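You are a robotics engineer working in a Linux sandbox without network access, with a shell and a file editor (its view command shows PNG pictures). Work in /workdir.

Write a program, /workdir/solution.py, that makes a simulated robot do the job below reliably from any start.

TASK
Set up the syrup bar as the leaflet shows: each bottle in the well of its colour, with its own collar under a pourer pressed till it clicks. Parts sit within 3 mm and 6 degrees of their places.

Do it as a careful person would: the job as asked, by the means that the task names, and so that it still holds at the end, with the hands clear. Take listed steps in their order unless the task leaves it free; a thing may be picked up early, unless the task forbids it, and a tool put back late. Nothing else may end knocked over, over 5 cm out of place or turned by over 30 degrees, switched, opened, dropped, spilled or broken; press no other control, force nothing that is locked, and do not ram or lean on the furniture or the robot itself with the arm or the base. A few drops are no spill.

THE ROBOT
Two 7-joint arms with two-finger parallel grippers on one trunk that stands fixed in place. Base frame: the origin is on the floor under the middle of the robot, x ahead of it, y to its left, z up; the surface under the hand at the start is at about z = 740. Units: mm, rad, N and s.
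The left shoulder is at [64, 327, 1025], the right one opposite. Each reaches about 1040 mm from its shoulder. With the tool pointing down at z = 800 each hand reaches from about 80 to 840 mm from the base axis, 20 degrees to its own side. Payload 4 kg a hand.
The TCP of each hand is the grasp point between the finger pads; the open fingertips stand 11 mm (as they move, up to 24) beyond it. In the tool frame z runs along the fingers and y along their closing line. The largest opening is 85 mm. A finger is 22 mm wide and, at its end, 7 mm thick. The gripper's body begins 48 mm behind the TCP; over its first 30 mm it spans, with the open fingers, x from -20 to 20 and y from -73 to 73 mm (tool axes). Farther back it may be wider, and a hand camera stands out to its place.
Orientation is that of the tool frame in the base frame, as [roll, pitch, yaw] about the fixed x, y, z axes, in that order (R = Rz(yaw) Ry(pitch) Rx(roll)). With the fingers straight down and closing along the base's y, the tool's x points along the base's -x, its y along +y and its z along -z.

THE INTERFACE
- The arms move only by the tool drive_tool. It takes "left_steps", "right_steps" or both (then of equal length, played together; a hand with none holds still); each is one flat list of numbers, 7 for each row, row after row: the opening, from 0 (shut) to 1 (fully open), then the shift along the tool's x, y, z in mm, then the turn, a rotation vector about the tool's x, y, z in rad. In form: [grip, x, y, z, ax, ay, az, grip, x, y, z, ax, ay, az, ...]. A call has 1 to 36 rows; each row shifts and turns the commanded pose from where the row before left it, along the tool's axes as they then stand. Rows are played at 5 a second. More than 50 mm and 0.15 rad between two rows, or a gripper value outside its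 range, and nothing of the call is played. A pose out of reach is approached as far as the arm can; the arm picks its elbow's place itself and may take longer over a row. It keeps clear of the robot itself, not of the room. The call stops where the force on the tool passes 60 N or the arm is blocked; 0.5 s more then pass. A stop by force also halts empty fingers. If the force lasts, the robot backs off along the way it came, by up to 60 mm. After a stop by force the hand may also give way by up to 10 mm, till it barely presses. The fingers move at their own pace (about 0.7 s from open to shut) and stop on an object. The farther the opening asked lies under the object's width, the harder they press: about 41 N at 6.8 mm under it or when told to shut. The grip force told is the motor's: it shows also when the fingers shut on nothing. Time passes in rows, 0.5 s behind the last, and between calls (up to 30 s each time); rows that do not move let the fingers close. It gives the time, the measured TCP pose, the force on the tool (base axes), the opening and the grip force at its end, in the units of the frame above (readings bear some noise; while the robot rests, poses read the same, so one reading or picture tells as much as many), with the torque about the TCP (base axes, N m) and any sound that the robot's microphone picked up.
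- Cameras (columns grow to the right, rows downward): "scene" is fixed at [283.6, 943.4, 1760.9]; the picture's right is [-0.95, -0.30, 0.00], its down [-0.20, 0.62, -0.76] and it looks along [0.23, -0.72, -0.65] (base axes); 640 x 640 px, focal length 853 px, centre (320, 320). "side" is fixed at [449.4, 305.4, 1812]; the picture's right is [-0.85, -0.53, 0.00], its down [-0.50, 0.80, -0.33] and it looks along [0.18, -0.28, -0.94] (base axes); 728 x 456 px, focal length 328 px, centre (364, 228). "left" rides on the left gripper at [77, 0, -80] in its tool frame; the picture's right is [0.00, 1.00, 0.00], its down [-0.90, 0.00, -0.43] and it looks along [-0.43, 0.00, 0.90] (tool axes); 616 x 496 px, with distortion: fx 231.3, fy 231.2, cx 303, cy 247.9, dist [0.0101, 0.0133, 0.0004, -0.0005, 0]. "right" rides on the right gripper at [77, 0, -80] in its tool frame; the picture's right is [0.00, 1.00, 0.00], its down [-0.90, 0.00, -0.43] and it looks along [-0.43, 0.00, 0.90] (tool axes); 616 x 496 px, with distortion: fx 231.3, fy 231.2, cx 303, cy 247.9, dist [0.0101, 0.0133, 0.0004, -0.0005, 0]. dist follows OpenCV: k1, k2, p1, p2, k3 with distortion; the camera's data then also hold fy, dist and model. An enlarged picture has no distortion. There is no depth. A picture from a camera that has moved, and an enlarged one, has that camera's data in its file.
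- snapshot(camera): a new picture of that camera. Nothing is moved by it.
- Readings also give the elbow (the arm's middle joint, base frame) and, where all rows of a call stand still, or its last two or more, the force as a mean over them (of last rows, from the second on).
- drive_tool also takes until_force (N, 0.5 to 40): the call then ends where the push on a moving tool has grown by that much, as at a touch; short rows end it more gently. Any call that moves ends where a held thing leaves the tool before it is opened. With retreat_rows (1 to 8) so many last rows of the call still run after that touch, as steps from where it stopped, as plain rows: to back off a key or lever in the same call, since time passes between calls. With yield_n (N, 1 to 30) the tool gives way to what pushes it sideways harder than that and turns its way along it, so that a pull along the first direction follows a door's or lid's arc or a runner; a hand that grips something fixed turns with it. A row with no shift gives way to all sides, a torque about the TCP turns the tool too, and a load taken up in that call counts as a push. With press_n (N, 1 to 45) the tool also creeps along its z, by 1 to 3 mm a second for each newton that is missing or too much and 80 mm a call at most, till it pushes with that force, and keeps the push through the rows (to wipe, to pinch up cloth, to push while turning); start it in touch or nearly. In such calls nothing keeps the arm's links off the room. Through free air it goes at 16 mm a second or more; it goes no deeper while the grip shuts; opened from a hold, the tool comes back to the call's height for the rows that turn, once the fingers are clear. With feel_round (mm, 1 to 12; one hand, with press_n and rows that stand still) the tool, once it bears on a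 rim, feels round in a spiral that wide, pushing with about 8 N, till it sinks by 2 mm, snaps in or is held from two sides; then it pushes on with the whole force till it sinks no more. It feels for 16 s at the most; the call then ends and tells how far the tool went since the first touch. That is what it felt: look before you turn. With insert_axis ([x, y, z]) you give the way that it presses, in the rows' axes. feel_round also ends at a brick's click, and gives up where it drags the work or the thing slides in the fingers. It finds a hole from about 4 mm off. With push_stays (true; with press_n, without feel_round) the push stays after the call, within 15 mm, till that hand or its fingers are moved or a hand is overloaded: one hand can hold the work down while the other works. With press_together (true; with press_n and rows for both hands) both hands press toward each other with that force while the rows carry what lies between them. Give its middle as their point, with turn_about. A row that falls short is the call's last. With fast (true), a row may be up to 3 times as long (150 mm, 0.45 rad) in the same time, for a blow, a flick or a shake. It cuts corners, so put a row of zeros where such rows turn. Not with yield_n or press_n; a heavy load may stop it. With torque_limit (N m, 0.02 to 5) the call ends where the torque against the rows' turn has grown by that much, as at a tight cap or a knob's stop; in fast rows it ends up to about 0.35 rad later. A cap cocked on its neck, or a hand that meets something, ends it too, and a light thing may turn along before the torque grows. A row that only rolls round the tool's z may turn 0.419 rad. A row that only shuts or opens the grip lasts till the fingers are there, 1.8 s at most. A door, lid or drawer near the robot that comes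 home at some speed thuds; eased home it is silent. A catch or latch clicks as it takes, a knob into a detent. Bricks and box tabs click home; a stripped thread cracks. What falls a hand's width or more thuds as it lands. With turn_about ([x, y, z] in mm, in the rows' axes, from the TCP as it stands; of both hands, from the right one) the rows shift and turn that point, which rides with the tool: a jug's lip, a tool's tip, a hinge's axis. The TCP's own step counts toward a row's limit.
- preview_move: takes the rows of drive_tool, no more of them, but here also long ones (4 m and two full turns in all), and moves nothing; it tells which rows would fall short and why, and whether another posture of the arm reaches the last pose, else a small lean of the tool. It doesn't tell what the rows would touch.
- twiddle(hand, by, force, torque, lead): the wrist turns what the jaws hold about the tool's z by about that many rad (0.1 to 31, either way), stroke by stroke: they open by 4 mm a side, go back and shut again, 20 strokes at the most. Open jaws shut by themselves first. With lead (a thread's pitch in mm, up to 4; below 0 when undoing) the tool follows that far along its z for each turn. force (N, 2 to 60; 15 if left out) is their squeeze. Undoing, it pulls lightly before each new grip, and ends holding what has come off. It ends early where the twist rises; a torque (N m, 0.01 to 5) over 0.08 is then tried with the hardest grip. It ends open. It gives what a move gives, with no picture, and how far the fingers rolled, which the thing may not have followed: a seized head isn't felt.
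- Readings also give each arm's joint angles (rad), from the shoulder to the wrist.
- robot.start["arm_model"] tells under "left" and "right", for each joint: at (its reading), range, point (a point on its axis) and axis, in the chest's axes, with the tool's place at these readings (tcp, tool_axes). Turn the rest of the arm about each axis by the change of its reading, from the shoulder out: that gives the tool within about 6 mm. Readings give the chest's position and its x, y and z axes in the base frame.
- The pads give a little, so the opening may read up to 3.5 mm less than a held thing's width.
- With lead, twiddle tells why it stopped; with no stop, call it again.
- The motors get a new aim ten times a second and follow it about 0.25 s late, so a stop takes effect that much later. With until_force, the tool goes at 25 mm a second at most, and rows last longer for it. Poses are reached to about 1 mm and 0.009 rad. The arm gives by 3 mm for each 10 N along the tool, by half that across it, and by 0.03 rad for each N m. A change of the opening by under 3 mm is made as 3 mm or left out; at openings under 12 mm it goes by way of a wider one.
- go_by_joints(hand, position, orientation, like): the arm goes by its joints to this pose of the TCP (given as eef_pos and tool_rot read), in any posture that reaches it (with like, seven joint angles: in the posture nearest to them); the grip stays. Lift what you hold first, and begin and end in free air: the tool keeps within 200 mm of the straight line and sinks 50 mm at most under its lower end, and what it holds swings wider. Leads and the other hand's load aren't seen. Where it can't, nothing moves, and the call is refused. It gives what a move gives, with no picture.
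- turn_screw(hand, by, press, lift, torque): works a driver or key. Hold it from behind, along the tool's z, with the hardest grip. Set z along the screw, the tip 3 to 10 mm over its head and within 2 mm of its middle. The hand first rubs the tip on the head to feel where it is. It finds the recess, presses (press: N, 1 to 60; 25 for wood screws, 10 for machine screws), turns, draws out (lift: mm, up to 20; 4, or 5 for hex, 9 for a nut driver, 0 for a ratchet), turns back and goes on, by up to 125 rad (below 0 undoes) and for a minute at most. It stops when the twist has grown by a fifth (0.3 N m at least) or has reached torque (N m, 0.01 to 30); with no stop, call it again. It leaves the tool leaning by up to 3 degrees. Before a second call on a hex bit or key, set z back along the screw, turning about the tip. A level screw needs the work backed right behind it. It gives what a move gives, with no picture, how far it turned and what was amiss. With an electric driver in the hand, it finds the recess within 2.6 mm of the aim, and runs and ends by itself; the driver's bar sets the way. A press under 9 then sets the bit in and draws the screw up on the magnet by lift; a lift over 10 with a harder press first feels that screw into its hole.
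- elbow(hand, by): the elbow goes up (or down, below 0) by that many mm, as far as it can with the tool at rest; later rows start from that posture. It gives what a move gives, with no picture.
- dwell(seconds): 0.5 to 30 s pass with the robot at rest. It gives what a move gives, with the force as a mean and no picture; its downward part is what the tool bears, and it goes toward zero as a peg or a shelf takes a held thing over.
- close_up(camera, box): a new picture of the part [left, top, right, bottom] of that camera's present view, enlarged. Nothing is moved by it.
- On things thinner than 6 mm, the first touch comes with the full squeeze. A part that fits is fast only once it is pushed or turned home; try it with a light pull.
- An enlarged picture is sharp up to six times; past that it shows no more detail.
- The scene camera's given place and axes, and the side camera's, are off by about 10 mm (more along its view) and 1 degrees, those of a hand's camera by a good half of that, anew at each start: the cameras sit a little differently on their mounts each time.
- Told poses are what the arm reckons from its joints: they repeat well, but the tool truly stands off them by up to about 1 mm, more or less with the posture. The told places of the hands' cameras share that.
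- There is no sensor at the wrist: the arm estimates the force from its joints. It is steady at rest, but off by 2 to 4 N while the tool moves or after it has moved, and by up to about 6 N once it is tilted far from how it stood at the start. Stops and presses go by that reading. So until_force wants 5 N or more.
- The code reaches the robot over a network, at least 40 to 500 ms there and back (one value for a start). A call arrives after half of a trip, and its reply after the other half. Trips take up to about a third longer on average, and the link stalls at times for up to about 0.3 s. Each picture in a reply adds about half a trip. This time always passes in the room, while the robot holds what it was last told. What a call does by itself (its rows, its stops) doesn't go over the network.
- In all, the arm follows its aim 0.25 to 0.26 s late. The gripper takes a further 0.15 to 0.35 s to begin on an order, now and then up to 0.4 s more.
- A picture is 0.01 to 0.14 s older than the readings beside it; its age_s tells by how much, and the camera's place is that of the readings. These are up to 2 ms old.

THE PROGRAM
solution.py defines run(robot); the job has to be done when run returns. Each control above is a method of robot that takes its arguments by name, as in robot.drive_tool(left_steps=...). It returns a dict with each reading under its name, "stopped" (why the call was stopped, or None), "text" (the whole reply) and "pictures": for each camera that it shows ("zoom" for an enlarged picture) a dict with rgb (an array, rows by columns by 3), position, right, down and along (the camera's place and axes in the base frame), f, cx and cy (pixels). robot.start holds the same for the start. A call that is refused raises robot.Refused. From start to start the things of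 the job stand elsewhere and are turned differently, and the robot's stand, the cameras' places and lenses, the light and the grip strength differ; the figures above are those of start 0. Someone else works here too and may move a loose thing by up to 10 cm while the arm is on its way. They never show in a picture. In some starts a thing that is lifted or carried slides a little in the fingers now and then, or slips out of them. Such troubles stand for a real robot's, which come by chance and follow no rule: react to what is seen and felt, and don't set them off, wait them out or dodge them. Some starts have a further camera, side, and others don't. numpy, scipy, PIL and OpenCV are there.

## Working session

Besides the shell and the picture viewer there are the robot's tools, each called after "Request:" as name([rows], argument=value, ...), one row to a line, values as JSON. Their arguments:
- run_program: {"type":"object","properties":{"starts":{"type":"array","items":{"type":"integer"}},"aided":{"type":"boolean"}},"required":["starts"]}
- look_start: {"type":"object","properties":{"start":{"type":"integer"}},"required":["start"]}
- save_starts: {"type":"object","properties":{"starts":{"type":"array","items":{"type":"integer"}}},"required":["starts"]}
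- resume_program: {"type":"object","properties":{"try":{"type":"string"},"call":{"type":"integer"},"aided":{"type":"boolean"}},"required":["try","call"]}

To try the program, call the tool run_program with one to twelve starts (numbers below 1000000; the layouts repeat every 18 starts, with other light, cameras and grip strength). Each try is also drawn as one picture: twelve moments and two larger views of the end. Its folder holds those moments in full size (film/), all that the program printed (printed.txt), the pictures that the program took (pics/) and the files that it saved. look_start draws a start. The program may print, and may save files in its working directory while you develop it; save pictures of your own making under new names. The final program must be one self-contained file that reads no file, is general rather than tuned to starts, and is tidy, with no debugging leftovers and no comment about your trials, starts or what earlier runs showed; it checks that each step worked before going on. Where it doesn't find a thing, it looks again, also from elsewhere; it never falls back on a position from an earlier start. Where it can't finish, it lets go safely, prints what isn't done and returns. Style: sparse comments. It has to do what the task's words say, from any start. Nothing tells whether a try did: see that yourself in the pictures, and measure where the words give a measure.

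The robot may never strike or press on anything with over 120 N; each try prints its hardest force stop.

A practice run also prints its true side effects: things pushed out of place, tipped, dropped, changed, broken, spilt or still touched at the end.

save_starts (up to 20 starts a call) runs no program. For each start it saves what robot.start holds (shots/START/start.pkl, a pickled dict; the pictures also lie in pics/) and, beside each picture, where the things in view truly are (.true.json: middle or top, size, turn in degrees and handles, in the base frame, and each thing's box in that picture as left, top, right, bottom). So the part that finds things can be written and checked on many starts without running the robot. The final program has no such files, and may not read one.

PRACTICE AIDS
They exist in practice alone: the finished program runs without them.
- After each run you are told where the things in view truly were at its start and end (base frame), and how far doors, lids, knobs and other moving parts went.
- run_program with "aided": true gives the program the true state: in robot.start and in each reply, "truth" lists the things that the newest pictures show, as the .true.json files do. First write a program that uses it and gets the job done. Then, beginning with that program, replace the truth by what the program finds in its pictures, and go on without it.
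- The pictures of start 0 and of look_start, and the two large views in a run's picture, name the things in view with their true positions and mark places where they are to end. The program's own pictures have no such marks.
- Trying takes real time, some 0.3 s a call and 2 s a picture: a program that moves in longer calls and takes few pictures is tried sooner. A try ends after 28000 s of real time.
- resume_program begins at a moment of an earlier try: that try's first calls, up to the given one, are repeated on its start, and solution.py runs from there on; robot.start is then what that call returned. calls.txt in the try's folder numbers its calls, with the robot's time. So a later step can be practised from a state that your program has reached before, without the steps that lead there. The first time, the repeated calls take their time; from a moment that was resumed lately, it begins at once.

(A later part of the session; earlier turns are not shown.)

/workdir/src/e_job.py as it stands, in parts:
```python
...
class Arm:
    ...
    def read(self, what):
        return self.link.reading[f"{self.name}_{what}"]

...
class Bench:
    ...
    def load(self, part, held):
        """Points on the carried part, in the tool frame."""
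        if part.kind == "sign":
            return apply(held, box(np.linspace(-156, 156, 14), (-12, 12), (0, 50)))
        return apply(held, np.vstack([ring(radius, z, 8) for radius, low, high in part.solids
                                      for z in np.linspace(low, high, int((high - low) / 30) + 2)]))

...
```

```bash
cd /workdir && cat src/e_job.py; cat dev/build.py dev/lib.py dev/t2.py dev/t3.py dev/m.py
```

```text
class Failure(Exception):
    pass


class Link:
    """The robot's controls, with the newest readings and the count of clicks heard."""

    def __init__(self, robot):
        self.robot, self.reading, self.clicks = robot, robot.start, 0

    def call(self, control, **arguments):
        reply = getattr(self.robot, control)(**arguments)
        if "left_eef_pos" in reply:
            self.reading = reply
        self.clicks += sum(row.startswith("heard") and ("snap" in row or "click" in row)
                           for row in reply["text"].splitlines())
        return reply


class Arm:
    def __init__(self, link, name):
        self.link, self.name, self.side = link, name, 1 if name == "left" else -1
        start = link.reading
        self.shoulder = np.array([60.0, 330.0 * self.side, 0]) + start["chest position"]
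        self.eye, self.opening, self.aim = Eye(), 1.0, self.tool
        self.rest = pose(attitude(15 * self.side, 12), (400, 490 * self.side, 1130))

    def read(self, what):
        return self.link.reading[f"{self.name}_{what}"]

    @property
    def tool(self):
        return pose(Rotation.from_euler("xyz", self.read("tool_rot")).as_matrix(), self.read("eef_pos"))

    @property
    def gap(self):
        return self.read("finger_gap")

    def rows(self, tools, split=True):
        rows, at = [], self.aim
        for tool in tools:
            step = np.linalg.inv(at) @ tool
            count = int(max(np.linalg.norm(step[:3, 3]) / 49, np.radians(angle_between(at, tool)) / 0.147)) + 1
            swing = Rotation.from_matrix(step[:3, :3]).as_rotvec() / (count if split else 1)
            for k in range(count if split else 1):
                shift = Rotation.from_rotvec(-k * swing).apply(step[:3, 3]) / (count if split else 1)
                rows.append([self.opening, *shift, *swing])
            at = tool
        return np.array(rows)

    def drive(self, tools, **options):
        """Plays these tool poses. Returns why the arm stopped early, or None."""
        rows = self.rows(tools)
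        for first in range(0, len(rows), 36):
            reply = self.link.call("drive_tool", **{f"{self.name}_steps": rows[first:first + 36].ravel().tolist()},
                                   **options)
            if reply["stopped"]:
                break
        tool, aim = self.tool, tools[-1]
        astray = np.linalg.norm((tool - aim)[:3, 3]) > 2.5 or angle_between(tool, aim) > 0.7
        trust = 1.0 if reply["stopped"] or astray else 0.25
        swing = Rotation.from_matrix(aim[:3, :3].T @ tool[:3, :3]).as_rotvec()
        self.aim = pose(aim[:3, :3] @ cv2.Rodrigues(trust * swing)[0], (aim + trust * (tool - aim))[:3, 3])
        log(" ", self.name, len(rows), options, "at", tool[:3, 3], attitude_angles(tool).round(1), "err", (tool - aim)[:3, 3], "F", self.read("contact_force"), "gap", self.gap, "q", np.degrees(self.read("joint angles")).round(), notes(reply))  #dev
        return reply["stopped"]

    def move(self, tool, speed=45.0):
        return self.drive([*line(self.aim, tool, speed), tool])

    def creep(self, tool, force, step=5.0):
        """Moves slowly and stops at a touch. Returns whether it touched."""
        count = int(np.linalg.norm((tool - self.aim)[:3, 3]) / step) + 1
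        way = [pose(tool[:3, :3], at) for at in np.linspace(self.aim[:3, 3], tool[:3, 3], count + 1)[1:]]
        return self.drive(way, until_force=force) is not None

    def press(self, force, rows, **options):
        self.drive([self.aim] * rows, press_n=force, insert_axis=(-self.aim[2, :3]).tolist(), **options)
        self.aim = self.tool

    def rise(self, tool):
        """Goes up to the pose, also where a push has left the commanded pose below the measured one."""
        for _ in range(3):
            if self.move(tool, 30) or self.tool[2, 3] > tool[2, 3] - 2.5:
                break

    def open_to(self, gap):
        self.opening = float(np.clip(gap / WIDE, 0, 1))
        return self.drive([self.aim] * 2)

    def reaches(self, tools):
        tools = tools[np.unique(np.linspace(0, len(tools) - 1, 36).round().astype(int))]
        try:
            reply = self.link.call("preview_move", **{f"{self.name}_steps": self.rows(tools, False).ravel().tolist()})
        except self.link.robot.Refused:
            return False
        if "every row is in reach" not in reply["text"]: log("  preview:", reply["text"][:260])  #dev
        return "every row is in reach" in reply["text"]

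    def unwind(self):
        """Goes to the resting pose in the plain elbow-up posture."""
        self.move(shifted(self.aim, UP * max(0, 1110 - self.aim[2, 3])))
        self.link.call("go_by_joints", hand=self.name, position=self.rest[:3, 3].tolist(), like=[0, 0.2, 0, 1.7, 0, 0.9, 0],
                       orientation=Rotation.from_matrix(self.rest[:3, :3]).as_euler("xyz").tolist())
        self.aim = self.tool

    def look(self, points=None):
        """A picture of the whole view, or an enlarged one around these points."""
        width, height = CAMERA_SIZE
        frame = [0, 0, width, height]
        if points is not None:
            tool = self.tool
            raw = View({"rgb": np.zeros((height, width, 3)), **CAMERA_LENS}, self.eye, tool, self.gap)
            uv = raw.project(points).clip(0, CAMERA_SIZE)
            half = np.clip((np.ptp(uv, axis=0) / CAMERA_SIZE).max() * 0.6, 1 / 10, 1 / 2) * CAMERA_SIZE
            middle = ((uv.min(0) + uv.max(0)) / 2).clip(half, CAMERA_SIZE - half)
            frame = np.r_[middle - half, middle + half].astype(int).tolist()
        picture = self.link.call("close_up", camera=self.name, box=frame)["pictures"]["zoom"]
        view = View(picture, self.eye, self.tool, self.gap)
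        keep(view)  #dev
        return view


CAMERA_SIZE = np.array([616, 496])
CAMERA_LENS = {"f": 231.3, "cx": 303.0, "cy": 247.9}
# For each kind: height of its origin in the finished bar, and how far it goes down from the first touch.
SEATS = {"bottle": (WELL_FLOOR, 29), "collar": (WELL_FLOOR + 122, 26), "pourer": (WELL_FLOOR + 137, 11),
         "cup": (WELL_FLOOR, 29), "post": (WELL_FLOOR, 29), "sign": (WELL_FLOOR + 192, 16)}
LIFT, HOVER = 42.0, 60.0


class Plan:
    def __init__(self, cost, arm, grasp, pick, pick_gap, place, place_gap):
        self.cost, self.arm, self.grasp = cost, arm, grasp
        self.pick, self.pick_gap, self.place, self.place_gap = pick, pick_gap, place, place_gap


class Bench:
    """What is known of the table, and the planning over it."""

    def __init__(self, arms):
        self.arms, self.active = arms, None
        self.rack = self.leaflet = self.block = None
        self.parts = ([Part(kind, colour) for kind in ("bottle", "collar") for colour in FLAVOURS]
                      + [Part(kind) for kind in ["pourer"] * 5 + ["cup", "post", "post", "sign"]])

    @property
    def table(self):
        return TABLE if self.rack is None else self.rack[2, 3]

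    def fixtures(self):
        solids = []
        if self.rack is not None:
            solids += [Solid(self.rack, (RACK_FRONT, RACK_BACK), (-RACK_END, RACK_END), (0, RACK_TOP)),
                       Solid(self.rack, (RACK_FRONT, RACK_BACK), (-RACK_END - 16, RACK_END + 16), (0, 6))]
        if self.leaflet is not None:
            solids += [Solid(self.leaflet @ LEAFLET_LEAN, (-6, 10), (-216, 216), (0, 330)),
                       Solid(self.leaflet, (40, 200), (-216, 216), (0, 70))]
        if self.block is not None:
            solids.append(Solid(self.block, (-61, 61), (-26, 26), (0, 30)))
        return solids

    def solids(self, arm, without=None):
        idle = next(other for other in self.arms if other is not arm)
        solids = self.fixtures() + [Solid(pose(pos=idle.rest[:3, 3]), zs=(-30, 450), radius=115)]
        return solids + [solid for part in self.parts if part is not without and part.frame is not None
                         for solid in solids_of(part)]

    def plans(self, part, source, goal, final=True, rise=None):
        """Ways to take the part at source and set it at goal, the best first."""
        grasps = [grasp for grasp in grasps_for(part, source) if grasp.final or not final]
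        rise = SEATS[part.kind][1] + 10 if final else 15
        plans = []
        for arm in self.arms:
            solids = self.solids(arm, part)
            for width in {grasp.width for grasp in grasps}:
                group = [grasp for grasp in grasps if grasp.width == width]
                ends = []
                for frame, gaps, up in ((source, (width + 18, width + 9), LIFT), (goal, (width + 12, width + 7), rise)):
                    tools = twins(part, frame)[None] @ np.array([grasp.frame for grasp in group])[:, None]
                    cost, gap = rate(arm.shoulder, tools.reshape(-1, 4, 4), gaps, solids, self.table, up)
                    ends.append((tools, cost.reshape(len(group), -1), gap.reshape(len(group), -1)))
                (picks, pick_cost, pick_gap), (places, place_cost, place_gap) = ends
                for k, grasp in enumerate(group):
                    for i in np.argsort(pick_cost[k])[:3]:
                        for j in np.argsort(place_cost[k])[:3]:
                            cost = (pick_cost[k, i] + place_cost[k, j] + grasp.cost + 0.3 * (arm is not self.active)
                                    + angle_between(picks[k, i], places[k, j]) / 400)
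                            if np.isfinite(cost):
                                plans.append(Plan(cost, arm, grasp, picks[k, i], pick_gap[k, i],
                                                  places[k, j], place_gap[k, j]))
        return sorted(plans, key=lambda plan: plan.cost)

    def stopovers(self, part):
        """Free places in easy reach where the part can be set down and taken anew."""
        spots = grid(np.arange(400, 561, 20.0), np.arange(-420, 421, 20.0), self.table + 12).reshape(-1, 3)
        solids = self.solids(self.arms[0], part)
        room = np.minimum(clearance(spots[:, None], 0.0, solids, 200.0 if part.kind == "sign" else 90.0), 999)
        cost = -room + np.linalg.norm(spots[:, :2] - (450, self.rack[1, 3]), axis=1) / 10
        for _ in range(3):
            spot = spots[cost.argmin()]
            if room[cost.argmin()] > (165 if part.kind == "sign" else 42):
                rest = part.rests[0]
                for yaw in range(0, 180 if part.kind == "sign" else 360, 30) if len(rest.yaws) > 1 else (0,):
                    yield pose(turn("z", yaw), (spot[0], spot[1], self.table)) @ rest.frame
            cost[np.linalg.norm(spots - spot, axis=1) < 120] = np.inf

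    def options(self, part, goal):
        """Pairs of a plan and where it puts the part: at the goal or, if that is too awkward, at a stopover."""
        options = [(plan.cost, plan, goal) for plan in self.plans(part, part.frame, goal)[:40]]
        if (not options or options[0][0] > 4.2) and part.kind != "post":
            for spot in self.stopovers(part):
                first = self.plans(part, part.frame, spot, final=False)
                second = self.plans(part, spot, goal) if first else []
                if second and (not options or second[0].cost < options[0][0] - 0.5 or options[0][2] is not goal):
                    options += [(1 + 0.6 * plan.cost + second[0].cost, plan, spot) for plan in first[:8]]
                    options.sort(key=lambda option: option[0])
                    if first[0].cost + second[0].cost < 6:
                        break
        return options

    def load(self, part, held):
        """Points on the carried part, in the tool frame."""
        if part.kind == "sign":
            return apply(held, box(np.linspace(-156, 156, 14), (-12, 12), (0, 50)))
        return apply(held, np.vstack([ring(radius, z, 8) for radius, low, high in part.solids
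                                      for z in np.linspace(low, high, int((high - low) / 30) + 2)]))

    def hover(self, arm, tool):
        """The pose over this one from which the open hand looks."""
        tools = np.array([shifted(tool, UP * up) for up in HOVER + np.arange(0, 150, 25)])
        out = posture(arm.shoulder, tools)[1] - arm.shoulder
        spare = np.linalg.norm(out[:, :2], axis=1) - np.sqrt(np.maximum(FULL_REACH ** 2 - out[:, 2] ** 2, 0))
        tools[:, :2, 3] -= unit(out[:, :2]) * np.maximum(spare, 0)[:, None]
        room = clearance(*arm_spheres(arm.shoulder, tools, WIDE), self.solids(arm))
        return tools[np.minimum(room, 8).argmax()]
import glob,sys
def build(dev=True,out='/workdir/solution.py'):
    s='\n\n'.join(open(f).read() for f in sorted(glob.glob('/workdir/src/*.py')))
    if dev: s+='\n\n'+open('/workdir/dev/wrap.py').read()
    open(out,'w').write(s)
if __name__=='__main__': build(dev='final' not in sys.argv)
import sys,glob; sys.path.insert(0,'/workdir/dev')
for _f in sorted(glob.glob('/workdir/src/*.py')): exec(compile(open(_f).read(),_f,'exec'))
from sv import load
from col import truth
import pickle,time
from PIL import Image,ImageDraw
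np.set_printoptions(suppress=True,linewidth=200,precision=2)
def notes(r): return ""
def reading_pose(r,h): return pose(Rotation.from_euler('xyz',r[h+'_tool_rot']).as_matrix(),r[h+'_eef_pos'])
def survey(n):
    eyes={h:Eye() for h in('left','right')}
    return eyes,[View(p,eyes[h],reading_pose(r,h),r[h+'_finger_gap']) for h,k,p,r in load(n)]
def sheet(ims,cols,f='/workdir/v/m.png'):
    ims=[np.ascontiguousarray(i if i.ndim==3 else np.dstack([i]*3)).clip(0,255).astype(np.uint8) for i in ims]
    h=max(i.shape[0] for i in ims); w=max(i.shape[1] for i in ims); M=np.zeros((h*((len(ims)+cols-1)//cols),w*cols,3),np.uint8)
    for k,i in enumerate(ims): M[k//cols*h:k//cols*h+i.shape[0],k%cols*w:k%cols*w+i.shape[1]]=i
    Image.fromarray(M).save(f)
def calibrated(n):
    eyes,vs=survey(n); R,c=pickle.load(open('/workdir/dev/cal.pkl','rb'))[n]
    for h in eyes: eyes[h].mount,eyes[h].gain=c[h]
    return R,eyes,vs
import json
def runview(run,num,eye,gap=85):
    f=glob.glob(f'/workdir/runs/{run:03d}_*/pics/{num:03d}_*.png')[0]; d=json.load(open(f[:-4]+'.json')); d['rgb']=np.array(Image.open(f).convert('RGB'))
    ax=Rotation.from_matrix([d['right'],d['down'],d['along']]).as_matrix(); Rt=ax.T@CAMERA_AXES
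    return View(d,eye,pose(Rt,np.array(d['position'])-Rt@CAMERA_AT),gap)
def overlay(v,items,k=1,hand=True):
    im=cv2.resize((v.map('rgb')*170).clip(0,255).astype(np.uint8),None,fx=k,fy=k,interpolation=cv2.INTER_CUBIC)
    if hand:
        cs,_=cv2.findContours(v.map('hand').astype(np.uint8),cv2.RETR_LIST,cv2.CHAIN_APPROX_NONE); cv2.drawContours(im,[c*k for c in cs],-1,(255,128,0),1)
    for p,F in items:
        for pts,nn,st in outline(v,p,F):
            for u in (v.project(pts)+.5)*k-.5: cv2.circle(im,tuple(np.round(u*16).astype(int).tolist()),14,(0,255,255) if st!='steel' else (255,0,255),-1,cv2.LINE_AA,4)
    return im
def log(*a): pass
def keep(v): pass
class FakeRobot:
    def __init__(s,n): s.start=pickle.load(open(f'/workdir/shots/{n}/start.pkl','rb'))
from lib import *
res={}
for n in map(int,sys.argv[1:]):
    t0=time.time(); R,eyes,vs=calibrated(n); T=R[2,3]; W=[v for v in vs if v.f<250]; W=W[:5]+W[7:12]; tr=truth(n)
    rk=search(W,RACK_REST,(500,850,-400,400),4,T)[0]; lf=search(W,LEAFLET_REST,(700,1050,-450,450),4,T,[apply(R,box((-62,72),(-237,237),(0,35)))],2)
    print(n,'rack',rk[0][:2,3],round(rk[1],2),'leaf',lf[0][0][:2,3],round(np.degrees(np.arctan2(lf[0][0][1,0],lf[0][0][0,0]))),[round(l[1],2) for l in lf])
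    L=lf[0][0]; hid=[apply(R,box((-62,72),(-237,237),(0,35))),apply(L@LEAFLET_LEAN,box((0,),(-215,215),(0,330)))]; parts=[]; line=''
    for kind,cols,cnt in(('bottle',FLAVOURS,1),('sign',[None],1),('cup',[None],1),('post',[None],2),('collar',FLAVOURS,1),('pourer',[None],5)):
        low=kind in('collar','pourer')
        for c in cols:
            p=Part(kind,c); h=hid+[x for q in parts if q.kind not in('collar','pourer') for x in q.hulls()] if low else []
            f=search(W,p.rest,BENCH,3,T,h,cnt+1)
            for F,s in f[:cnt]:
                p=Part(kind,c); G,sh=fit(W,p,F,table_twists(p.rest)); p.frame=G; parts.append(p)
                mid=apply(G,[0,0,24 if kind=='pourer' else 0])[:2]
                tt=[t for t in tr if t['name'].endswith(kind) and (not c or t['name'].startswith(c))]
                e=min([mid-t['centre'][:2] for t in tt],key=np.linalg.norm) if tt else np.array([99,99])
                if kind=='pourer' and np.linalg.norm(e)>30: e=np.array([0,0])
                line+=f"{(c or '')[:1]}{kind[:3]} {s:.2f}/{f[-1][1]:.2f} q{sh:.2f} e{np.linalg.norm(e):.1f}{'!!!' if np.linalg.norm(e)>2 else ''}; "
    print('   ',line,round(time.time()-t0,1)); pickle.dump((R,L,[(p.kind,p.colour,p.frame) for p in parts]),open(f'/workdir/dev/found{n}.pkl','wb'))
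from lib import *
import random
def setup(n):
    link=Link(FakeRobot(n)); arms=[Arm(link,'left'),Arm(link,'right')]; b=Bench(arms); R,L,f=pickle.load(open(f'/workdir/dev/found{n}.pkl','rb')); b.rack,b.leaflet=R,L
    tr=truth(n); f=[x for x in f if x[0] not in('cup','post')]+[(t['name'].split()[-1],None,pose(pos=[*t['centre'][:2],740])) for t in tr if t['name'].split()[-1] in('cup','post')]
    for p in b.parts:
        x=next((x for x in f if x[0]==p.kind and x[1]==p.colour),None)
        if x is None: print('missing',p.name); continue
        p.frame=x[2]; f=[y for y in f if y is not x]
    a,c=[p.frame[:3,3] for p in b.parts if p.kind=='post']; b.block=pose(turn('z',np.degrees(np.arctan2(*(a-c)[1::-1]))),(a+c)/2)
    return b
if __name__=='__main__':
  for n in map(int,sys.argv[1:]):
    b=setup(n); t0=time.time(); out=f'{n}: '
    for kind in('bottle','collar','pourer','cup','post','sign'):
        for i,p in enumerate([p for p in b.parts if p.kind==kind and p.frame is not None]):
            xy={'cup':WELLS[5],'post':HOLES[i%2],'sign':(56,0)}.get(kind,WELLS[i]); goal=b.rack@pose(turn('z',90*(kind=='sign')),(*xy,SEATS[kind][0]))
            for hop in range(3):
                op=b.options(p,goal); ok=False
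                for k,(c,pl,g) in enumerate(op[:25]):
                    arm=pl.arm; held=np.linalg.inv(pl.grasp.frame); H=b.hover(arm,pl.pick)
                    r1=route(arm.shoulder,arm.aim if arm is b.active else arm.rest,H,WIDE,b.solids(arm),740)
                    r2=route(arm.shoulder,shifted(pl.pick,UP*LIFT),shifted(pl.place,UP*(SEATS[kind][1]+10 if g is goal else 15)),pl.grasp.width,b.solids(arm,p),740,b.load(p,held),kind in('bottle','cup'))
                    if r1 is not None and r2 is not None: ok=True; break
                if not ok: out+=f'{kind[:3]} FAIL({len(op)}) at {p.frame[:2,3].round()}; '; p.frame=goal; break
                A,B=attitude_angles(pl.pick),attitude_angles(pl.place)
                out+=f"{kind[:3]}{'' if g is goal else '>>'}{arm.name[0]} {pl.cost:.1f}{'#%d'%k if k else ''} t{A[1]:.0f}"+(f'/{B[1]:.0f}' if kind=='pourer' else '')+'; '
                p.frame=g; b.active=arm; arm.aim=b.hover(arm,pl.place)
                if g is goal: break
    print(out,round(time.time()-t0))
#!/usr/bin/env python3
"""montage: m.py run cols width n1 n2 ... -> v/m.png"""
import sys,glob
from PIL import Image,ImageDraw
run=glob.glob(f'/workdir/runs/{int(sys.argv[1]):03d}_*')[0]; cols=int(sys.argv[2]); w=int(sys.argv[3])
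fs=[]
for n in sys.argv[4:]:
    if '-' in n:
        a,b=map(int,n.split('-')); fs+=[f for i in range(a,b+1) for f in glob.glob(f'{run}/pics/{i:03d}_*.png')]
    else: fs+=glob.glob(f'{run}/pics/{int(n):03d}_*.png')
ims=[Image.open(f).convert('RGB') for f in fs]; ims=[i.resize((w,int(i.height*w/i.width)),Image.LANCZOS) if i.width!=w else i for i in ims]
h=max(i.height for i in ims); M=Image.new('RGB',(cols*w,h*((len(ims)+cols-1)//cols)))
for k,(i,f) in enumerate(zip(ims,fs)):
    ImageDraw.Draw(i).text((3,3),f.split('/')[-1],fill=(255,255,0)); M.paste(i,(k%cols*w,k//cols*h))
M.save('/workdir/v/m.png'); print(M.size)
```

View /workdir/start0/pics/000_scene.png

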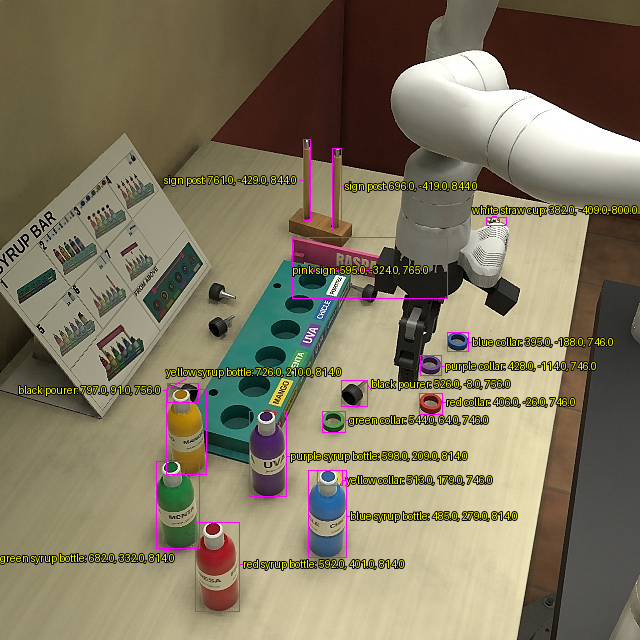

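```bash
cd /workdir && cat dev/ex.py dev/sv.py dev/col.py solution.py; ls runs; ls runs/012*; head -c 3000 runs/012*/log.txt; cat runs/012*/calls.txt | head -20
```

```text
import numpy as np, time, pickle, os
from scipy.spatial.transform import Rotation as Rot
def ori(a,t):
    a,t=np.radians([a,t]); h=np.array([np.cos(a),np.sin(a),0]); Z=np.array([0,0,1.])
    x=h*np.cos(t)+Z*np.sin(t); z=h*np.sin(t)-Z*np.cos(t)
    return np.c_[x,np.cross(z,x),z]
class X:
    def __init__(s,robot):
        s.robot=robot; s.r=robot.start; s.g={'left':1,'right':1}; s.n=0; s.az={}
        for h in s.g:
            p,R=s.pose(h); a=np.degrees(np.arctan2(R[0,1],-R[1,1])); q7=s.r[h+'_joint angles'][6]
            if abs(a)>150: a=(a%360) if q7>0 else (a%360)-360
            s.az[h]=a
    def pose(s,h):
        return np.array(s.r[h+'_eef_pos']), Rot.from_euler('xyz',s.r[h+'_tool_rot']).as_matrix()
    def call(s,name,**k):
        s.n+=1; r=getattr(s.robot,name)(**k)
        if 'clock' in r: s.r=r
        return r
    def go(s,h,p,a=None,t=None,g=None,step=45,hold=1,**k):
        p0,R0=s.pose(h); p=np.array(p,float)
        if g is not None: s.g[h]=g
        a0=np.degrees(np.arctan2(R0[0,1],-R0[1,1])); a0+=360*round((s.az[h]-a0)/360)
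        hh=np.array([np.cos(np.radians(a0)),np.sin(np.radians(a0)),0]); t0=np.degrees(np.arctan2(R0[:,2]@hh,-R0[2,2]))
        a=a0 if a is None else a; t=t0 if t is None else t
        n=int(max(1,np.ceil(np.linalg.norm(p-p0)/step),np.ceil(np.hypot(a-a0,t-t0)/7.5)))
        rows=[];P,R=p0,R0
        for i in range(1,n+1):
            u=i/n; P1=p0+(p-p0)*u; R1=ori(a0+(a-a0)*u,t0+(t-t0)*u)
            rows.append([s.g[h],*(R.T@(P1-P)),*Rot.from_matrix(R.T@R1).as_rotvec()]); P,R=P1,R1
        rows+=[[s.g[h],0,0,0,0,0,0]]*hold
        for i in range(0,len(rows),36):
            r=s.call('drive_tool',**{h+'_steps':[float(x) for w in rows[i:i+36] for x in w]},**k)
        s.az[h]=a
        q,Q=s.pose(h)
        print(s.n,h,np.round(p,1),round(a,1),round(t,1),'err',np.round(q-p,1),np.round(Rot.from_matrix(ori(a,t).T@Q).as_rotvec(),3),r['stopped'],r[h+'_joint angles'],'F',r[h+'_contact_force'],'gap',r[h+'_finger_gap'],r[h+'_grasp_force'],s.extra(r))
        return r
    def extra(s,r):
        return [l for l in r['text'].split('\n') if not any(l.startswith(a) for a in('clock','left_','right_','chest','left joints','right joints'))]
    def grip(s,h,g):
        s.g[h]=g; r=s.call('drive_tool',**{h+'_steps':[g,0,0,0,0,0,0]*2})
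        print(s.n,'grip',g,r[h+'_finger_gap'],r[h+'_grasp_force'],r[h+'_eef_pos'],r[h+'_contact_force'],s.extra(r))
    def snap(s,c):
        r=s.call('snapshot',camera=c); print(s.n,'snap',c); return r['pictures'][c]
    def zoom(s,c,P,size):
        if c in s.g:
            p,R=s.pose(c); C=p+R@[77,0,-80]; M=np.array([R@[0,1,0],R@[-.902,0,-.432],R@[-.432,0,.902]]); f,cx,cy,W,H=231.3,303,248,616,496
        else:
            d=pickle.load(open('/workdir/shots/0/start.pkl','rb'))['pictures'][c]; C=d['position']; M=np.array([d['right'],d['down'],d['along']]); f,cx,cy=d['f'],d['cx'],d['cy']; H,W=d['rgb'].shape[:2]
        v=M@(np.array(P)-C); u=v[:2]/v[2]*f+[cx,cy]; w=max(size*f/v[2]/2,W/12); hh=w*H/W
        u=np.clip(u,[w,hh],[W-w,H-hh])
        r=s.call('close_up',camera=c,box=[int(u[0]-w),int(u[1]-hh),int(u[0]+w),int(u[1]+hh)]); pass
        return r['pictures']['zoom']
    def press(x,h,n,rows,**k):
        p,R=x.pose(h); t=x.r['clock']
        r=x.call('drive_tool',**{h+'_steps':[x.g[h],0,0,0,0,0,0]*rows},press_n=n,insert_axis=list(R.T@[0,0,-1]),**k)
        print(x.n,'press',n,k,round(r['clock']-t,1),r[h+'_eef_pos'],r[h+'_tool_rot'],r[h+'_contact_force'],r[h+'_finger_gap'],r['stopped'],x.extra(r))
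import pickle,glob,sys,numpy as np
from PIL import Image,ImageDraw
def load(n):
    return pickle.load(open(glob.glob(f'/workdir/runs/00[67]_start{n}/survey.pkl')[0],'rb'))
if __name__=='__main__':
    n=int(sys.argv[1]); d=load(n); idx=[int(a) for a in sys.argv[3:]]; cols=int(sys.argv[2])
    M=Image.new('RGB',(616*cols,500*((len(idx)+cols-1)//cols)))
    for k,i in enumerate(idx):
        im=Image.fromarray(d[i][2]['rgb']); ImageDraw.Draw(im).text((3,3),f'{i} {d[i][0]} f{d[i][2]["f"]:.1f}',fill=(255,255,0)); M.paste(im,(k%cols*616,k//cols*500))
    M.save('/workdir/v/m.png')
import sys; sys.path.insert(0,'/workdir/dev')
from sv import *; import json,cv2
def truth(n):
    th={}
    for f in glob.glob(f'/workdir/shots/{n}/pics/*.true.json'):
        for t in json.load(open(f))['things']: th[(t['name'],tuple(t['centre']))]=t
    return list(th.values())
if __name__=='__main__':
  for n in range(0,18):
    d=load(n)
    for h in ('left','right'):
        t=[]
        for hh,k,p,r in d:
            if hh!=h or k!='wide': continue
            X,Y=np.meshgrid(np.arange(340,860,12),np.arange(-500,500,12)); P=np.stack([X,Y,X*0+740],-1).reshape(-1,3)
            q=(P-p['position'])@np.array([p['right'],p['down'],p['along']]).T; uv=(q[:,:2]/q[:,2:]*p['f']+[p['cx'],p['cy']]).astype(int)
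            ok=(q[:,2]>0)&(uv[:,0]>0)&(uv[:,0]<616)&(uv[:,1]>0)&(uv[:,1]<290)
            t.append(np.median(p['rgb'][uv[ok,1],uv[ok,0]],0))
        t=np.array(t); print(n,h,t[:,1],(t[:,0]/t[:,1]).round(2),(t[:,2]/t[:,1]).round(2))
import sys; sys.path.insert(0,'/workdir/dev')
from ex import *
def run(robot):
    x=X(robot); h='left'; x.g[h]=0; x.az[h]=-10
    P=np.array([677.5,131,934.6]); out=open('log.txt','w'); so=sys.stdout; sys.stdout=open('v.txt','w')
    def call(rows,**k):
        t=x.r['clock']; r=x.call('drive_tool',left_steps=rows,**k); r['dt']=round(r['clock']-t,1); return r
    for d in [(0,0),(2,0),(-2,0),(0,2),(0,-2),(2.5,2.5),(-2.5,-2.5)]:
        x.go(h,P+[*d,10],-10,15); x.go(h,P+[*d,-7],-10,15); T0=np.array(x.r['left_ft_torque']); F0=np.array(x.r['left_contact_force'])
        r=x.go(h,P+[*d,-20],-10,15,step=4,until_force=6,hold=0)
        print(d,'touch',r['left_eef_pos'],bool(r['stopped']),file=out)
        if not r['stopped']: continue
        ax=list(x.pose(h)[1].T@[0,0,-1])
        r=call([0.]*35,press_n=10,insert_axis=ax)
        print('   press',r['dt'],r['left_eef_pos'],(r['left_contact_force']-F0).round(1),(r['left_ft_torque']-T0).round(2),file=out)
        r=call([0.]*21,press_n=8,insert_axis=ax,feel_round=4)
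        print('   feel',r['dt'],r['left_eef_pos'],r['left_tool_rot'],[l[:90] for l in x.extra(r)],file=out)
        x.go(h,x.pose(h)[0]+[0,0,45],step=15)
    out.close(); sys.stdout=so
002_start3
003_start0
004_start0
005_start0
006_start0
006_start1
006_start2
006_start3
006_start4
006_start5
006_start6
006_start7
006_start8
007_start10
007_start11
007_start12
007_start13
007_start14
007_start15
007_start16
007_start17
007_start9
009_start0
010_start0
011_start0
012_start0
calls.txt
film
film.png
log.txt
printed.txt
solution.py
v.txt
(0, 0) touch [677.7, 130.8, 915.3] False
(2, 0) touch [679.3, 130.6, 922.6] True
   press 1.6 [679.6, 130.1, 902.3] [-0.8  0.7  1.2] [ 0.04 -0.06  0.14]
   feel 17.6 [675.8, 129.7, 895.5] [-3.14, -0.281, -0.149] ['the left tool went since the first touch: [-4.0, -0.6, -0.7]']
(-2, 0) touch [675.6, 130.8, 915.2] False
(0, 2) touch [677.4, 132.2, 922.4] True
   press 1.7 [677.2, 132.2, 902.0] [-0.7 -1.8 -2.1] [-0.32 -0.15 -0.09]
   feel 17.6 [677.9, 132.3, 895.7] [3.136, -0.272, -0.155] ['the left tool went since the first touch: [0.7, 0.4, 0.0]']
(0, -2) touch [677.0, 129.9, 921.7] True
   press 1.9 [677.2, 129.6, 919.0] [0.2 0.8 3.2] [ 0.8  -0.01  0.08]
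   feel 18.5 [677.2, 128.5, 895.6] [-3.14, -0.269, -0.181] ['the left tool went since the first touch: [-0.1, -0.7, 0.0]']
(2.5, 2.5) touch [679.4, 132.5, 922.6] True
   press 1.6 [679.9, 132.1, 922.6] [-2.4 -1.6  9. ] [-0.08  0.33  0.09]
   feel 4.6 [677.6, 130.7, 895.5] [-3.138, -0.314, -0.194] ['the left tool went since the first touch: [-2.1, -1.6, -27.1]', 'stopped in row 3 (left hand): it sank and bears again, or is held from two sides; the comm']
(-2.5, -2.5) touch [674.3, 128.2, 924.2] True
   press 1.6 [675.8, 129.2, 924.0] [0.  0.1 9. ] [-0.2  -0.04 -0.24]
   feel 16.9 [679.3, 131.1, 922.6] [-3.141, -0.259, -0.159] ['the left tool went since the first touch: [3.4, 2.0, -1.3]']
1 1.0 s drive_tool
2 8.3 s go_by_joints
3 9.4 s drive_tool
4 16.8 s go_by_joints
5 18.6 s drive_tool
6 20.1 s drive_tool
7 21.7 s drive_tool
8 21.8 s snapshot
9 23.7 s drive_tool
10 24.8 s dwell
11 24.9 s snapshot
12 27.8 s drive_tool
13 29.6 s drive_tool
14 30.7 s drive_tool
15 31.7 s drive_tool
16 32.9 s drive_tool
17 34.0 s drive_tool
18 35.0 s drive_tool
19 36.4 s drive_tool
20 38.0 s drive_tool
```

```bash
cd /workdir && python3 - <<'E'
import pickle,json,glob
s=pickle.load(open('shots/0/start.pkl','rb'))
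print(s.keys()); print(s['text'][:1500])
print({k:(v if k!='rgb' else v.shape) for k,v in s['pictures']['left'].items()})
for n in (0,3,5002,77003):
    s=pickle.load(open(f'shots/{n}/start.pkl','rb')); print(n,{c:(p['f'],p['cx'],p['cy'],p['rgb'].shape) for c,p in s['pictures'].items()})
print(open(glob.glob('shots/0/pics/*scene*.true.json')[0]).read()[:2500])
E
```

```text
dict_keys(['stopped', 'text', 'clock', 'left_eef_pos', 'left_tool_rot', 'left_contact_force', 'left_ft_torque', 'left_finger_gap', 'left_grasp_force', 'left_joint angles', 'left_elbow', 'right_eef_pos', 'right_tool_rot', 'right_contact_force', 'right_ft_torque', 'right_finger_gap', 'right_grasp_force', 'right_joint angles', 'right_elbow', 'chest position', 'chest axes', 'pictures', 'arm_model'])
clock: 0.0
left_eef_pos: [397.7, 231.3, 1097.2]
left_tool_rot: [-3.141, 0.003, -3.141]
left_contact_force: [0.0, 0.0, 0.0]
left_ft_torque: [0.0, 0.0, 0.0]
left_finger_gap: 85.2
left_grasp_force: 0.1
left_joint angles: [2.239, -0.375, 1.557, 1.625, 0.377, 1.524, 2.44]
left_elbow: [161.0, 438.9, 1419.0]
right_eef_pos: [449.6, -96.6, 1097.4]
right_tool_rot: [-3.141, 0.0, -3.142]
right_contact_force: [0.0, 0.0, 0.0]
right_ft_torque: [0.0, 0.0, 0.0]
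right_finger_gap: 85.2
right_grasp_force: 0.0
right_joint angles: [0.271, 0.372, -0.415, 1.265, 0.148, 1.532, 2.475]
right_elbow: [206.0, -296.0, 1418.1]
chest position: [-0.1, -0.1, 1024.7]
chest axes: [[1.0, -0.0002, 0.0], [0.0002, 1.0, 0.0], [0.0, 0.0, 1.0]]
{'position': array([ 321.9,  231.1, 1177.4]), 'right': array([-2.e-04,  1.e+00,  6.e-04]), 'down': array([ 9.010e-01, -1.000e-04,  4.337e-01]), 'along': array([ 4.337e-01,  6.000e-04, -9.010e-01]), 'f': 231.3, 'cx': 303.0, 'cy': 247.9, 'fy': 231.2, 'dist': array([ 0.0101,  0.0133,  0.0004, -0.0005,  0.    ]), 'model': 'radial', 'age_s': 0.025, 'rgb': (496, 616, 3)}
0 {'scene': (853.0, 320.0, 320.0, (640, 640, 3)), 'right': (231.3, 303.0, 247.9, (496, 616, 3)), 'left': (231.3, 303.0, 247.9, (496, 616, 3)), 'side': (328.3, 364.0, 228.0, (456, 728, 3))}
3 {'scene': (653.5, 320.0, 320.0, (640, 640, 3)), 'right': (231.3, 303.0, 247.9, (496, 616, 3)), 'left': (231.3, 303.0, 247.9, (496, 616, 3)), 'side': (360.3, 364.0, 228.0, (456, 728, 3))}
5002 {'scene': (593.8, 320.0, 320.0, (640, 640, 3)), 'right': (231.3, 303.0, 247.9, (496, 616, 3)), 'left': (231.3, 303.0, 247.9, (496, 616, 3)), 'side': (447.4, 364.0, 228.0, (456, 728, 3))}
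77003 {'scene': (541.8, 320.0, 320.0, (640, 640, 3)), 'right': (231.3, 303.0, 247.9, (496, 616, 3)), 'left': (231.3, 303.0, 247.9, (496, 616, 3)), 'side': (626.4, 364.0, 228.0, (456, 728, 3))}
{"time_s": 0.0, "things": [{"name": "red syrup bottle", "centre": [592.0, 401.0, 814.0], "size": [50.0, 50.0, 148.0], "yaw": 172.0, "tilt": 0, "foot_top_z": [740.0, 888.0], "box": [195, 522, 239, 611]}, {"name": "red collar", "centre": [406.0, -26.0, 746.0], "size": [36.0, 36.0, 12.0], "yaw": -107.0, "tilt": 0, "foot_top_z": [740.0, 752.0], "box": [419, 393, 442, 414]}, {"name": "yellow syrup bottle", "centre": [726.0, 210.0, 814.0], "size": [50.0, 50.0, 148.0], "yaw": -117.0, "tilt": 0, "foot_top_z": [740.0, 888.0], "box": [166, 389, 206, 474]}, {"name": "yellow collar", "centre": [513.0, 179.0, 746.0], "size": [36.0, 36.0, 12.0], "yaw": -40.0, "tilt": 0, "foot_top_z": [740.0, 752.0], "box": [317, 470, 342, 485]}, {"name": "green syrup bottle", "centre": [682.0, 332.0, 814.0], "size": [50.0, 50.0, 148.0], "yaw": -12.0, "tilt": 0, "foot_top_z": [740.0, 888.0], "box": [156, 461, 199, 548]}, {"name": "green collar", "centre": [544.0, 64.0, 746.0], "size": [36.0, 36.0, 12.0], "yaw": 39.0, "tilt": 0, "foot_top_z": [740.0, 752.0], "box": [322, 411, 345, 432]}, {"name": "purple syrup bottle", "centre": [598.0, 209.0, 814.0], "size": [50.0, 50.0, 148.0], "yaw": -128.0, "tilt": 0, "foot_top_z": [740.0, 888.0], "box": [249, 411, 286, 496]}, {"name": "purple collar", "centre": [428.0, -114.0, 746.0], "size": [36.0, 36.0, 12.0], "yaw": 27.0, "tilt": 0, "foot_top_z": [740.0, 752.0], "box": [420, 355, 441, 375]}, {"name": "blue syrup bottle", "centre": [485.0, 279.0, 814.0], "size": [50.0, 50.0, 148.0], "yaw": 131.0, "tilt": 0, "foot_top_z": [740.0, 888.0], "box": [308, 470, 346, 557]}, {"name":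 "blue collar", "centre": [395.0, -188.0, 746.0], "size": [36.0, 36.0, 12.0], "yaw": -6.0, "tilt": 0, "foot_top_z": [740.0, 752.0], "box": [447, 332, 468, 351]}, {"name": "white straw cup", "centre": [382.0, -409.0, 800.0], "size": [50.0, 50.0, 120.0], "yaw": 101.0, "tilt": 0, "foot_top_z": [740.0, 860.0], "box": [486, 217, 506, 225]}, {"name": "sign post", "centre": [696.0, -419.0, 844.0], "size": [14.0, 14.0, 208.0], "yaw": -99.0, "tilt": 0, "foot_top_z": [740.0, 948.0], "box": [332, 148, 341, 229]}, {"name": "sign post", "centre": [761.0, -429.0, 844.0], "size": [14.0, 14.0, 208.0], "yaw": -99.0, "tilt": 0, "foot_top_z": [740.0, 948.0], "box": [303, 139, 310, 220]}, {"name": "pink sign", "centre": [595.0, -324.0, 765.0], "size": [312.0, 28.0, 50.0], "yaw": 179.0, "tilt": 0, "foot_top_z": [740.0, 790.0], "box": [292, 237, 447, 298]}, {"name": "black pourer", "centre": [526.0, 
```

```bash
cd /workdir && ls runs/002*/pics runs/003*/pics runs/004*/pics runs/005*/pics v | head -120
```

```text
runs/002_start3/pics:
000_left.json
000_left.png
000_right.json
000_right.png
000_scene.json
000_scene.png
000_side.json
000_side.png
001_zoom.json
001_zoom.png
002_zoom.json
002_zoom.png
003_zoom.json
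003_zoom.png
004_zoom.json
004_zoom.png
005_zoom.json
005_zoom.png
006_zoom.json
006_zoom.png
007_zoom.json
007_zoom.png
008_zoom.json
008_zoom.png

runs/003_start0/pics:
000_left.json
000_left.png
000_right.json
000_right.png
000_scene.json
000_scene.png
000_side.json
000_side.png
002_right.json
002_right.png
003_zoom.json
003_zoom.png

runs/004_start0/pics:
000_left.json
000_left.png
000_right.json
000_right.png
000_scene.json
000_scene.png
000_side.json
000_side.png
009_right.json
009_right.png
010_zoom.json
010_zoom.png
015_right.json
015_right.png
016_zoom.json
016_zoom.png
020_right.json
020_right.png
021_zoom.json
021_zoom.png
027_right.json
027_right.png
028_zoom.json
028_zoom.png
033_right.json
033_right.png
034_zoom.json
034_zoom.png
040_right.json
040_right.png
041_zoom.json
041_zoom.png
046_right.json
046_right.png
047_zoom.json
047_zoom.png
052_right.json
052_right.png
053_zoom.json
053_zoom.png
058_right.json
058_right.png
059_zoom.json
059_zoom.png
060_zoom.json
060_zoom.png
064_right.json
064_right.png
065_zoom.json
065_zoom.png
066_zoom.json
066_zoom.png
069_right.json
069_right.png
070_zoom.json
070_zoom.png
071_zoom.json
071_zoom.png
075_right.json
075_right.png
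076_zoom.json
076_zoom.png
077_zoom.json
077_zoom.png
081_right.json
081_right.png
082_zoom.json
082_zoom.png
083_zoom.json
083_zoom.png
088_zoom.json
088_zoom.png
089_zoom.json
089_zoom.png
092_zoom.json
092_zoom.png
094_zoom.json
094_zoom.png
095_right.json
```

```bash
cd /workdir && python3 dev/m.py 2 3 520 1-8
```

```text
(1560, 1560)
```

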